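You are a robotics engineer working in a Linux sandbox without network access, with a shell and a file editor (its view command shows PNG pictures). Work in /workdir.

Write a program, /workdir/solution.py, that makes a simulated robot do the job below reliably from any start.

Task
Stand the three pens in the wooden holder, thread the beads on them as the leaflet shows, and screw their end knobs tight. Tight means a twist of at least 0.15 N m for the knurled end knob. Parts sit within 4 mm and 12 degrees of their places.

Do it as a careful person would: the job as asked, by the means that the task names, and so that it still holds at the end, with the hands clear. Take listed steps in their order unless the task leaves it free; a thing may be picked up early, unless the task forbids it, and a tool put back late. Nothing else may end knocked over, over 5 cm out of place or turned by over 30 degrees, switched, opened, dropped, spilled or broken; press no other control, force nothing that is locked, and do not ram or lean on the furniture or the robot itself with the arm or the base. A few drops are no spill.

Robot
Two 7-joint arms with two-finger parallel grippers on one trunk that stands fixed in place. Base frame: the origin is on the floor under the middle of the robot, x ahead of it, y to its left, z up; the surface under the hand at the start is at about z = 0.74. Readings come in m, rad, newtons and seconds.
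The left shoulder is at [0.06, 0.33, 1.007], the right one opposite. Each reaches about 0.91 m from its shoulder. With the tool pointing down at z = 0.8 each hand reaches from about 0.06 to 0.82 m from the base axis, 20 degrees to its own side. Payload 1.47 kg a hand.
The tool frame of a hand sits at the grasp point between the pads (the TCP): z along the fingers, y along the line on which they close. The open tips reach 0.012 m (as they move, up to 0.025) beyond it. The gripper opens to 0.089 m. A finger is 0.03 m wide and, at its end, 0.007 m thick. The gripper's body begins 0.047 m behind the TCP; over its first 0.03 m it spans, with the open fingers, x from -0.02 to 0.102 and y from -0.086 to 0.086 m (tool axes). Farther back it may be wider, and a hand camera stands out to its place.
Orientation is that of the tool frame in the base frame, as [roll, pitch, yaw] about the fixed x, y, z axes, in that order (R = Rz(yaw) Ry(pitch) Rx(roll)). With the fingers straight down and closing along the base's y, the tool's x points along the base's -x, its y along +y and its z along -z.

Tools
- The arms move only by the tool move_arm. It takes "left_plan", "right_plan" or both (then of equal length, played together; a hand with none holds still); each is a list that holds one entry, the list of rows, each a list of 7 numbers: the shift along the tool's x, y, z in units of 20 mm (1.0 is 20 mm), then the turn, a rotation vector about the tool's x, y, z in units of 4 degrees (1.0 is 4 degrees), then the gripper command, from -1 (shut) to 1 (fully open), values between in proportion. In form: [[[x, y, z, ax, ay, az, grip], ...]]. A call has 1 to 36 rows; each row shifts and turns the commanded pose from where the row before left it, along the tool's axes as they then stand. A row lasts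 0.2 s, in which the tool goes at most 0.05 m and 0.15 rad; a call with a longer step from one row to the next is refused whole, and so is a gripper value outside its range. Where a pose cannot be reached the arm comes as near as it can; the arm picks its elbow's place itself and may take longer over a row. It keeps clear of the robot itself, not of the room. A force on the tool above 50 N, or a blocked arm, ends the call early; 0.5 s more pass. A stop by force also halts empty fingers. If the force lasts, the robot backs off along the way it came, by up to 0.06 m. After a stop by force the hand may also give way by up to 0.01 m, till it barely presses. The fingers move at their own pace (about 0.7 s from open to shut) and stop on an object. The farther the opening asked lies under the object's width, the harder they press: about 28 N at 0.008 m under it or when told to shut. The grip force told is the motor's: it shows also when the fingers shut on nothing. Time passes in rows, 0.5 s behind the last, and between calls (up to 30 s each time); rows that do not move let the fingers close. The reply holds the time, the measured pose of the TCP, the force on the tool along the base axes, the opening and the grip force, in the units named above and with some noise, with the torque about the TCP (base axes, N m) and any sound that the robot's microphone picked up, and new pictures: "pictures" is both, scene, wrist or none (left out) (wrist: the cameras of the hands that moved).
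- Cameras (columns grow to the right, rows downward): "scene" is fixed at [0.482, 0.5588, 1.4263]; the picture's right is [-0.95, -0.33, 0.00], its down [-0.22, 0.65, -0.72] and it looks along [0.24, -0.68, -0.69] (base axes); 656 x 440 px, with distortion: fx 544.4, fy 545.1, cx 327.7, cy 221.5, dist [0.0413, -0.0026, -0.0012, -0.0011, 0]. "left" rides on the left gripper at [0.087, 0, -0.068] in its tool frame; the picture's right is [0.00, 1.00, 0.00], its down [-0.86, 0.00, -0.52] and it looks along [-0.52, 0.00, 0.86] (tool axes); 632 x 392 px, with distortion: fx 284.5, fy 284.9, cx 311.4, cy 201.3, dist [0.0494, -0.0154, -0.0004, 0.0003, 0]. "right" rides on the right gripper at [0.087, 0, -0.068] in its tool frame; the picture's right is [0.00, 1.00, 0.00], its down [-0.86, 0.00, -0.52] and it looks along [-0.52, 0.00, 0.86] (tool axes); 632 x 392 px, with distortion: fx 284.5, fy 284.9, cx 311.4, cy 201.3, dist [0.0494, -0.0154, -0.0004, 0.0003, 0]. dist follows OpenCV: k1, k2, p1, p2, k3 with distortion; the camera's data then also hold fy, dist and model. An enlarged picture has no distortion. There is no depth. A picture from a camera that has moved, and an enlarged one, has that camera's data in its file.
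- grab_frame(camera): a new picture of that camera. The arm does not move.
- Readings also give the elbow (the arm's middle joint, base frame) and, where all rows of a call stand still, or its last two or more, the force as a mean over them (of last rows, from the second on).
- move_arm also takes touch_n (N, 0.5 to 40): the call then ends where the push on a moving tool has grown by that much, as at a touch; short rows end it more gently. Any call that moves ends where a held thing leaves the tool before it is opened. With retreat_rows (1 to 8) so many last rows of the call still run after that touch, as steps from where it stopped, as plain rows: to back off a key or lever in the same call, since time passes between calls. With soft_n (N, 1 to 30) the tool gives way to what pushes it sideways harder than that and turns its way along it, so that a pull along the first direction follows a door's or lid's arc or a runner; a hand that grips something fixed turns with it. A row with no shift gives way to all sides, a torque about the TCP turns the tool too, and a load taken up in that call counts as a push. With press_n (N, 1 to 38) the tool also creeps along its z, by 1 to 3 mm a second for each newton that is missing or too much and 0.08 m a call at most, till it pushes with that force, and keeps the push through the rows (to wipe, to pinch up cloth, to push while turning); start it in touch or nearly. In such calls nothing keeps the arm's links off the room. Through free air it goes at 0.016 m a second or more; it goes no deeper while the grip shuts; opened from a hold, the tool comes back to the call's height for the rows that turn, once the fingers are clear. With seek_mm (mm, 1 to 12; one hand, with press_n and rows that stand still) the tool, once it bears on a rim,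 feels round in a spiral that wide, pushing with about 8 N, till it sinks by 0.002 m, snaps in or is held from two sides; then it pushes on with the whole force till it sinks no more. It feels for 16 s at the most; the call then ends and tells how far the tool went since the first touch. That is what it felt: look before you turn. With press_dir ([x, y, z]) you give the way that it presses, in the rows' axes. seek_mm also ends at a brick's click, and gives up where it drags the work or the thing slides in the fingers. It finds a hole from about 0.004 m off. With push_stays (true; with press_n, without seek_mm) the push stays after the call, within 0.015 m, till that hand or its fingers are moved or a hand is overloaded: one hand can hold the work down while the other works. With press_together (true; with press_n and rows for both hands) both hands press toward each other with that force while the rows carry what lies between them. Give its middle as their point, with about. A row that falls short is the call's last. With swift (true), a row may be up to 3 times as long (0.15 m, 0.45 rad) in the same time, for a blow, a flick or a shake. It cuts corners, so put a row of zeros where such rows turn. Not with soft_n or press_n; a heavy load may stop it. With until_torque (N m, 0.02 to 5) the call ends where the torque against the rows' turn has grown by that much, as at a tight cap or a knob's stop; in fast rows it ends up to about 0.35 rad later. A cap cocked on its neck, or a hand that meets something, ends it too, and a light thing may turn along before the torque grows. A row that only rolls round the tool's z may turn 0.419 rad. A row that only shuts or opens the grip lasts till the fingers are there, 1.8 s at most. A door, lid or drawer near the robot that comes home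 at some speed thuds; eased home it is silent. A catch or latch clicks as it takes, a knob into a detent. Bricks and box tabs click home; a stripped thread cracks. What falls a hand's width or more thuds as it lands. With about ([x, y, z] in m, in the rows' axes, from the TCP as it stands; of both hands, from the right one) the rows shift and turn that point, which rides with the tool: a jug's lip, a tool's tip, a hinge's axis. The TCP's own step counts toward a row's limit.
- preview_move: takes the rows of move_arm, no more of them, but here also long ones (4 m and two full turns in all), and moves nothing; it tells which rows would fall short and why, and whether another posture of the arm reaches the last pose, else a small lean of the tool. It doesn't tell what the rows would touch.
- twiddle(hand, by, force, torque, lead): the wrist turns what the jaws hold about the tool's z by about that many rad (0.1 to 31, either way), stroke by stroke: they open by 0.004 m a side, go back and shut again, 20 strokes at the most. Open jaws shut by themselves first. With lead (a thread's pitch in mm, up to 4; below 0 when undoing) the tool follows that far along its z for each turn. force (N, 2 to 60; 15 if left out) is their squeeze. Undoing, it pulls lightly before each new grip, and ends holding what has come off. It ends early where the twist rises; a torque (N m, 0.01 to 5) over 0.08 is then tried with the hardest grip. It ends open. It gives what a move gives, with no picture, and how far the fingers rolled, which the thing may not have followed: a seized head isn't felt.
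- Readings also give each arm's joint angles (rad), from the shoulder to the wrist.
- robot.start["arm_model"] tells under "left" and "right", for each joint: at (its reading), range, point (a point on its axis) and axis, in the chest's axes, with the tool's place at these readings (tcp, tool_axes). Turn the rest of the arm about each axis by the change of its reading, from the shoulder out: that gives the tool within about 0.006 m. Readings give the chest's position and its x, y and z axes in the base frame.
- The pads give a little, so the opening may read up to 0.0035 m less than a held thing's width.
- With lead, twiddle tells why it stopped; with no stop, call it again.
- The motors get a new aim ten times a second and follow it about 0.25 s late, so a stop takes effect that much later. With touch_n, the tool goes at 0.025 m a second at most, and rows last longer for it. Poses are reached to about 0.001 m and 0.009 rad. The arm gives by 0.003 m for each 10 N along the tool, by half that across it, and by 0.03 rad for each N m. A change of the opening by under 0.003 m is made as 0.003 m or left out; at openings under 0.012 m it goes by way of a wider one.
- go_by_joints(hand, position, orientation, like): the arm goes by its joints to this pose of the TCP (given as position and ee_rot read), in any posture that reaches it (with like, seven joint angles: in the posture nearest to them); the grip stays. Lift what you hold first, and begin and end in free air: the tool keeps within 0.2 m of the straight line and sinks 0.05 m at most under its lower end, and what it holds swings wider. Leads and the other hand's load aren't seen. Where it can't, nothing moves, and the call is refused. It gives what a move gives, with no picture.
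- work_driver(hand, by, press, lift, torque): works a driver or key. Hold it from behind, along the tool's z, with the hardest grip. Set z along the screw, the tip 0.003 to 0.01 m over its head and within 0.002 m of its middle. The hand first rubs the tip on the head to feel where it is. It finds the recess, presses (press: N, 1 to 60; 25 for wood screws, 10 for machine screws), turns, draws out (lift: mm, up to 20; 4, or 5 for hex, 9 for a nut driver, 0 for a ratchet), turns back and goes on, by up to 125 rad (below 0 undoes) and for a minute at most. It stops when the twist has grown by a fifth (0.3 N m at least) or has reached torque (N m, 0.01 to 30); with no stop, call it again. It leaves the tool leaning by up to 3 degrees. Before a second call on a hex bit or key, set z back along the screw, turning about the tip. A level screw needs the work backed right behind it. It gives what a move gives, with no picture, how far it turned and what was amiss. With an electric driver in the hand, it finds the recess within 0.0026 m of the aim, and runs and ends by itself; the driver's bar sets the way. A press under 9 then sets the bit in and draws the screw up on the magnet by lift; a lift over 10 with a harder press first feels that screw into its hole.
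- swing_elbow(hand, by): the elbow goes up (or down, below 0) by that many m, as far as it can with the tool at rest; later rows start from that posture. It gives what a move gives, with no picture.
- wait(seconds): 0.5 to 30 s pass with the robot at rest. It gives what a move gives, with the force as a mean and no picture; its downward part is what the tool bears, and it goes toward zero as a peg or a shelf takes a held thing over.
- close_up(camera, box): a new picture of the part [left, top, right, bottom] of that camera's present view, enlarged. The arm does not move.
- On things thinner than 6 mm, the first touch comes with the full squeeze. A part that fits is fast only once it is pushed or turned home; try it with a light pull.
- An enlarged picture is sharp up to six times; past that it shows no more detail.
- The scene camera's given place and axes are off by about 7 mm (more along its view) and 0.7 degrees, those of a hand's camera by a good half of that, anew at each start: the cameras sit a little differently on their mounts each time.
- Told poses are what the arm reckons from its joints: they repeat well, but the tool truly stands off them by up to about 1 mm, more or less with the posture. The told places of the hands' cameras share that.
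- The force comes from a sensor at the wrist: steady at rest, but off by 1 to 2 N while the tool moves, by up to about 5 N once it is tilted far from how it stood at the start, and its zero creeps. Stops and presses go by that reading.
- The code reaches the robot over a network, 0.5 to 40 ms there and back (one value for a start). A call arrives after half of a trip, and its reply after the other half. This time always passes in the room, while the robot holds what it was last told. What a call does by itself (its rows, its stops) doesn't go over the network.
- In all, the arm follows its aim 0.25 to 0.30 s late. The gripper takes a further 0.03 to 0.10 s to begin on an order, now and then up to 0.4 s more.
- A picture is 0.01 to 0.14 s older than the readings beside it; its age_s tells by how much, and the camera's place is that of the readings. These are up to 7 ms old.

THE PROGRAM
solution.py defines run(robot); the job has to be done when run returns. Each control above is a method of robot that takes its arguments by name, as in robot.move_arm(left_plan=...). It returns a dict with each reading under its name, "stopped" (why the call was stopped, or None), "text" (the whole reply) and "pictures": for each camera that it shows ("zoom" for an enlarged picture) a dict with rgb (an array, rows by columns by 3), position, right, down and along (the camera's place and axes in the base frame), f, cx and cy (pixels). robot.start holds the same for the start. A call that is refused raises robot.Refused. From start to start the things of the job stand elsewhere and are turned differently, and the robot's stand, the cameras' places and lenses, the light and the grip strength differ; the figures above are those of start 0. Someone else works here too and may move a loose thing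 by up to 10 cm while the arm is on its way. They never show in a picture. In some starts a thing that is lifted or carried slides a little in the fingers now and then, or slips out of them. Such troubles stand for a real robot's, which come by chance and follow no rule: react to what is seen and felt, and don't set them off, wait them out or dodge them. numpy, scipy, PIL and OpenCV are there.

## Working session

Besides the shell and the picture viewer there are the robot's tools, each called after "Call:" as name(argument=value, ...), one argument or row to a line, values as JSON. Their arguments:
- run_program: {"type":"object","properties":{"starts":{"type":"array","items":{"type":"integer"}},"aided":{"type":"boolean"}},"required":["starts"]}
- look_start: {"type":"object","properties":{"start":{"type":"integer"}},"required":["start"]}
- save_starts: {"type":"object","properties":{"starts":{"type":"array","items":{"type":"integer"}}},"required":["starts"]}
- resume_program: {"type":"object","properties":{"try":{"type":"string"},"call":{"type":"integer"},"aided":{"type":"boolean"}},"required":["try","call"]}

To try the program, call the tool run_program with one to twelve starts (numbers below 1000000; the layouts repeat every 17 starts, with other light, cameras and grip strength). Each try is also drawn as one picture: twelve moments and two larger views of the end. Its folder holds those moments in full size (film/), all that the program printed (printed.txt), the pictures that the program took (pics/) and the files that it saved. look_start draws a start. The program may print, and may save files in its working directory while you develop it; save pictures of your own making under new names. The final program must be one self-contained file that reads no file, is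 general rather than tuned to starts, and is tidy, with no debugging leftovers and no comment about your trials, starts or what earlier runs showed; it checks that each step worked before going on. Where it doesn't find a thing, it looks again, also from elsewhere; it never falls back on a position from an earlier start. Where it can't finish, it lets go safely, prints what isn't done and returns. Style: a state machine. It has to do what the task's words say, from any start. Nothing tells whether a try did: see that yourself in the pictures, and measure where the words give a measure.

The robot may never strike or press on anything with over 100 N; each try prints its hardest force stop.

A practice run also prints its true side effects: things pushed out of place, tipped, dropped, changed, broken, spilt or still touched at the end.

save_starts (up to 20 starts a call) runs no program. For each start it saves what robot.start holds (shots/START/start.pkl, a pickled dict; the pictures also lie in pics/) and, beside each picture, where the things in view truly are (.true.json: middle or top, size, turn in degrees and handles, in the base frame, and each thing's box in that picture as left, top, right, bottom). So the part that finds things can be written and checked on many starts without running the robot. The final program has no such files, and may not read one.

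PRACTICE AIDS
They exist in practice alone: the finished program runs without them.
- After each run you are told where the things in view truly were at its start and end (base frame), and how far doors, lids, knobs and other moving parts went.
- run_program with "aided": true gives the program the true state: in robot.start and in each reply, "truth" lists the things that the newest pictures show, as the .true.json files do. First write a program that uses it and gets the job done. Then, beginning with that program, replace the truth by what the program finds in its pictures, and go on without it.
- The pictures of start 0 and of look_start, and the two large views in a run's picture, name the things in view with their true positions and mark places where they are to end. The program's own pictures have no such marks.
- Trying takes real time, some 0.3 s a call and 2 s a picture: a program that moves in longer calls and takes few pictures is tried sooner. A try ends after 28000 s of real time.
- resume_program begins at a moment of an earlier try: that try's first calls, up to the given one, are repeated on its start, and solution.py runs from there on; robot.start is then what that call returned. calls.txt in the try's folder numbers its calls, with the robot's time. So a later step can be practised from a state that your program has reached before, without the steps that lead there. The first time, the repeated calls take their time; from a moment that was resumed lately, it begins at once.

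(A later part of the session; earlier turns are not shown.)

View /workdir/v/a.png

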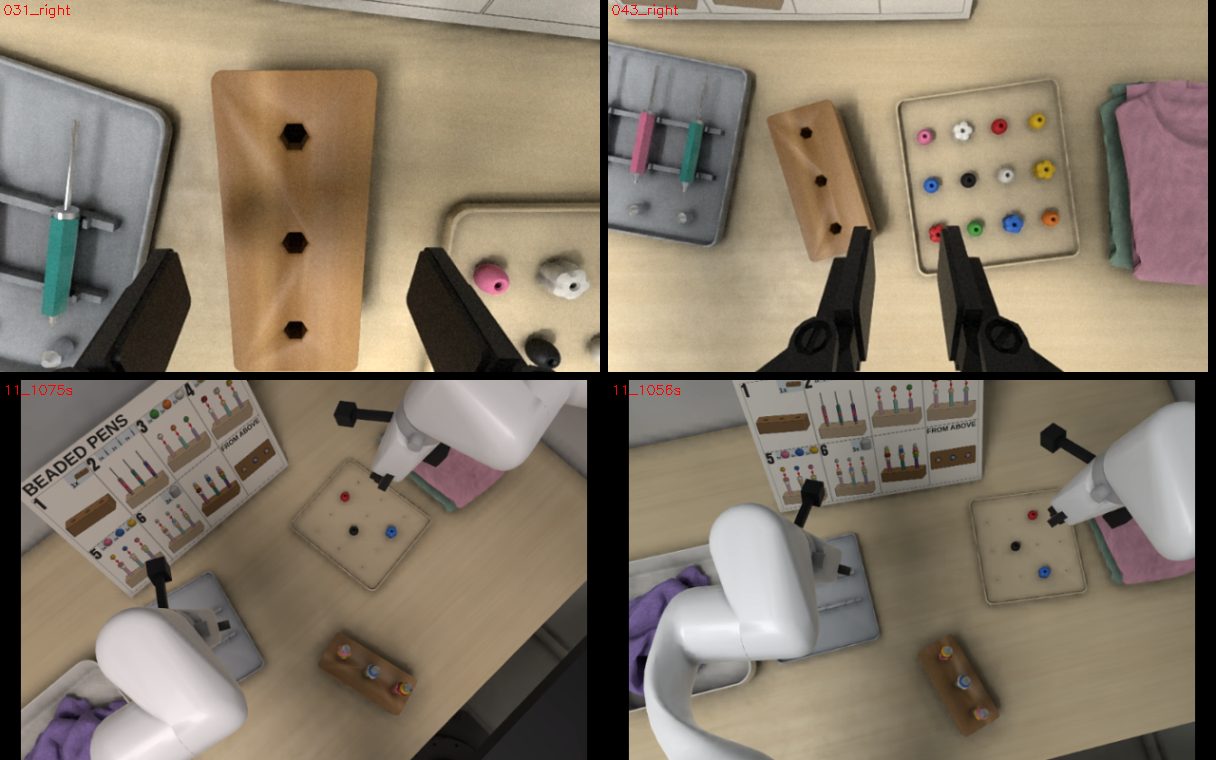

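```bash
cd /workdir && cmp solution.py runs/067_start5029/solution.py && echo identical && python -m py_compile solution.py && grep -n "^import\|^from" solution.py && cat runs/067_start*/printed.txt | sort | uniq -c
```

```text
identical
5:import itertools
7:import cv2
8:import numpy as np
9:from scipy.optimize import least_squares
10:from scipy.spatial.transform import Rotation
     12 All three pens are done.
      1 Trouble: right arm: stopped in row 8 (right hand): the held thing left the tool; the commanded pose is now the measured one.
      1 Trouble: the holder was moved.
```

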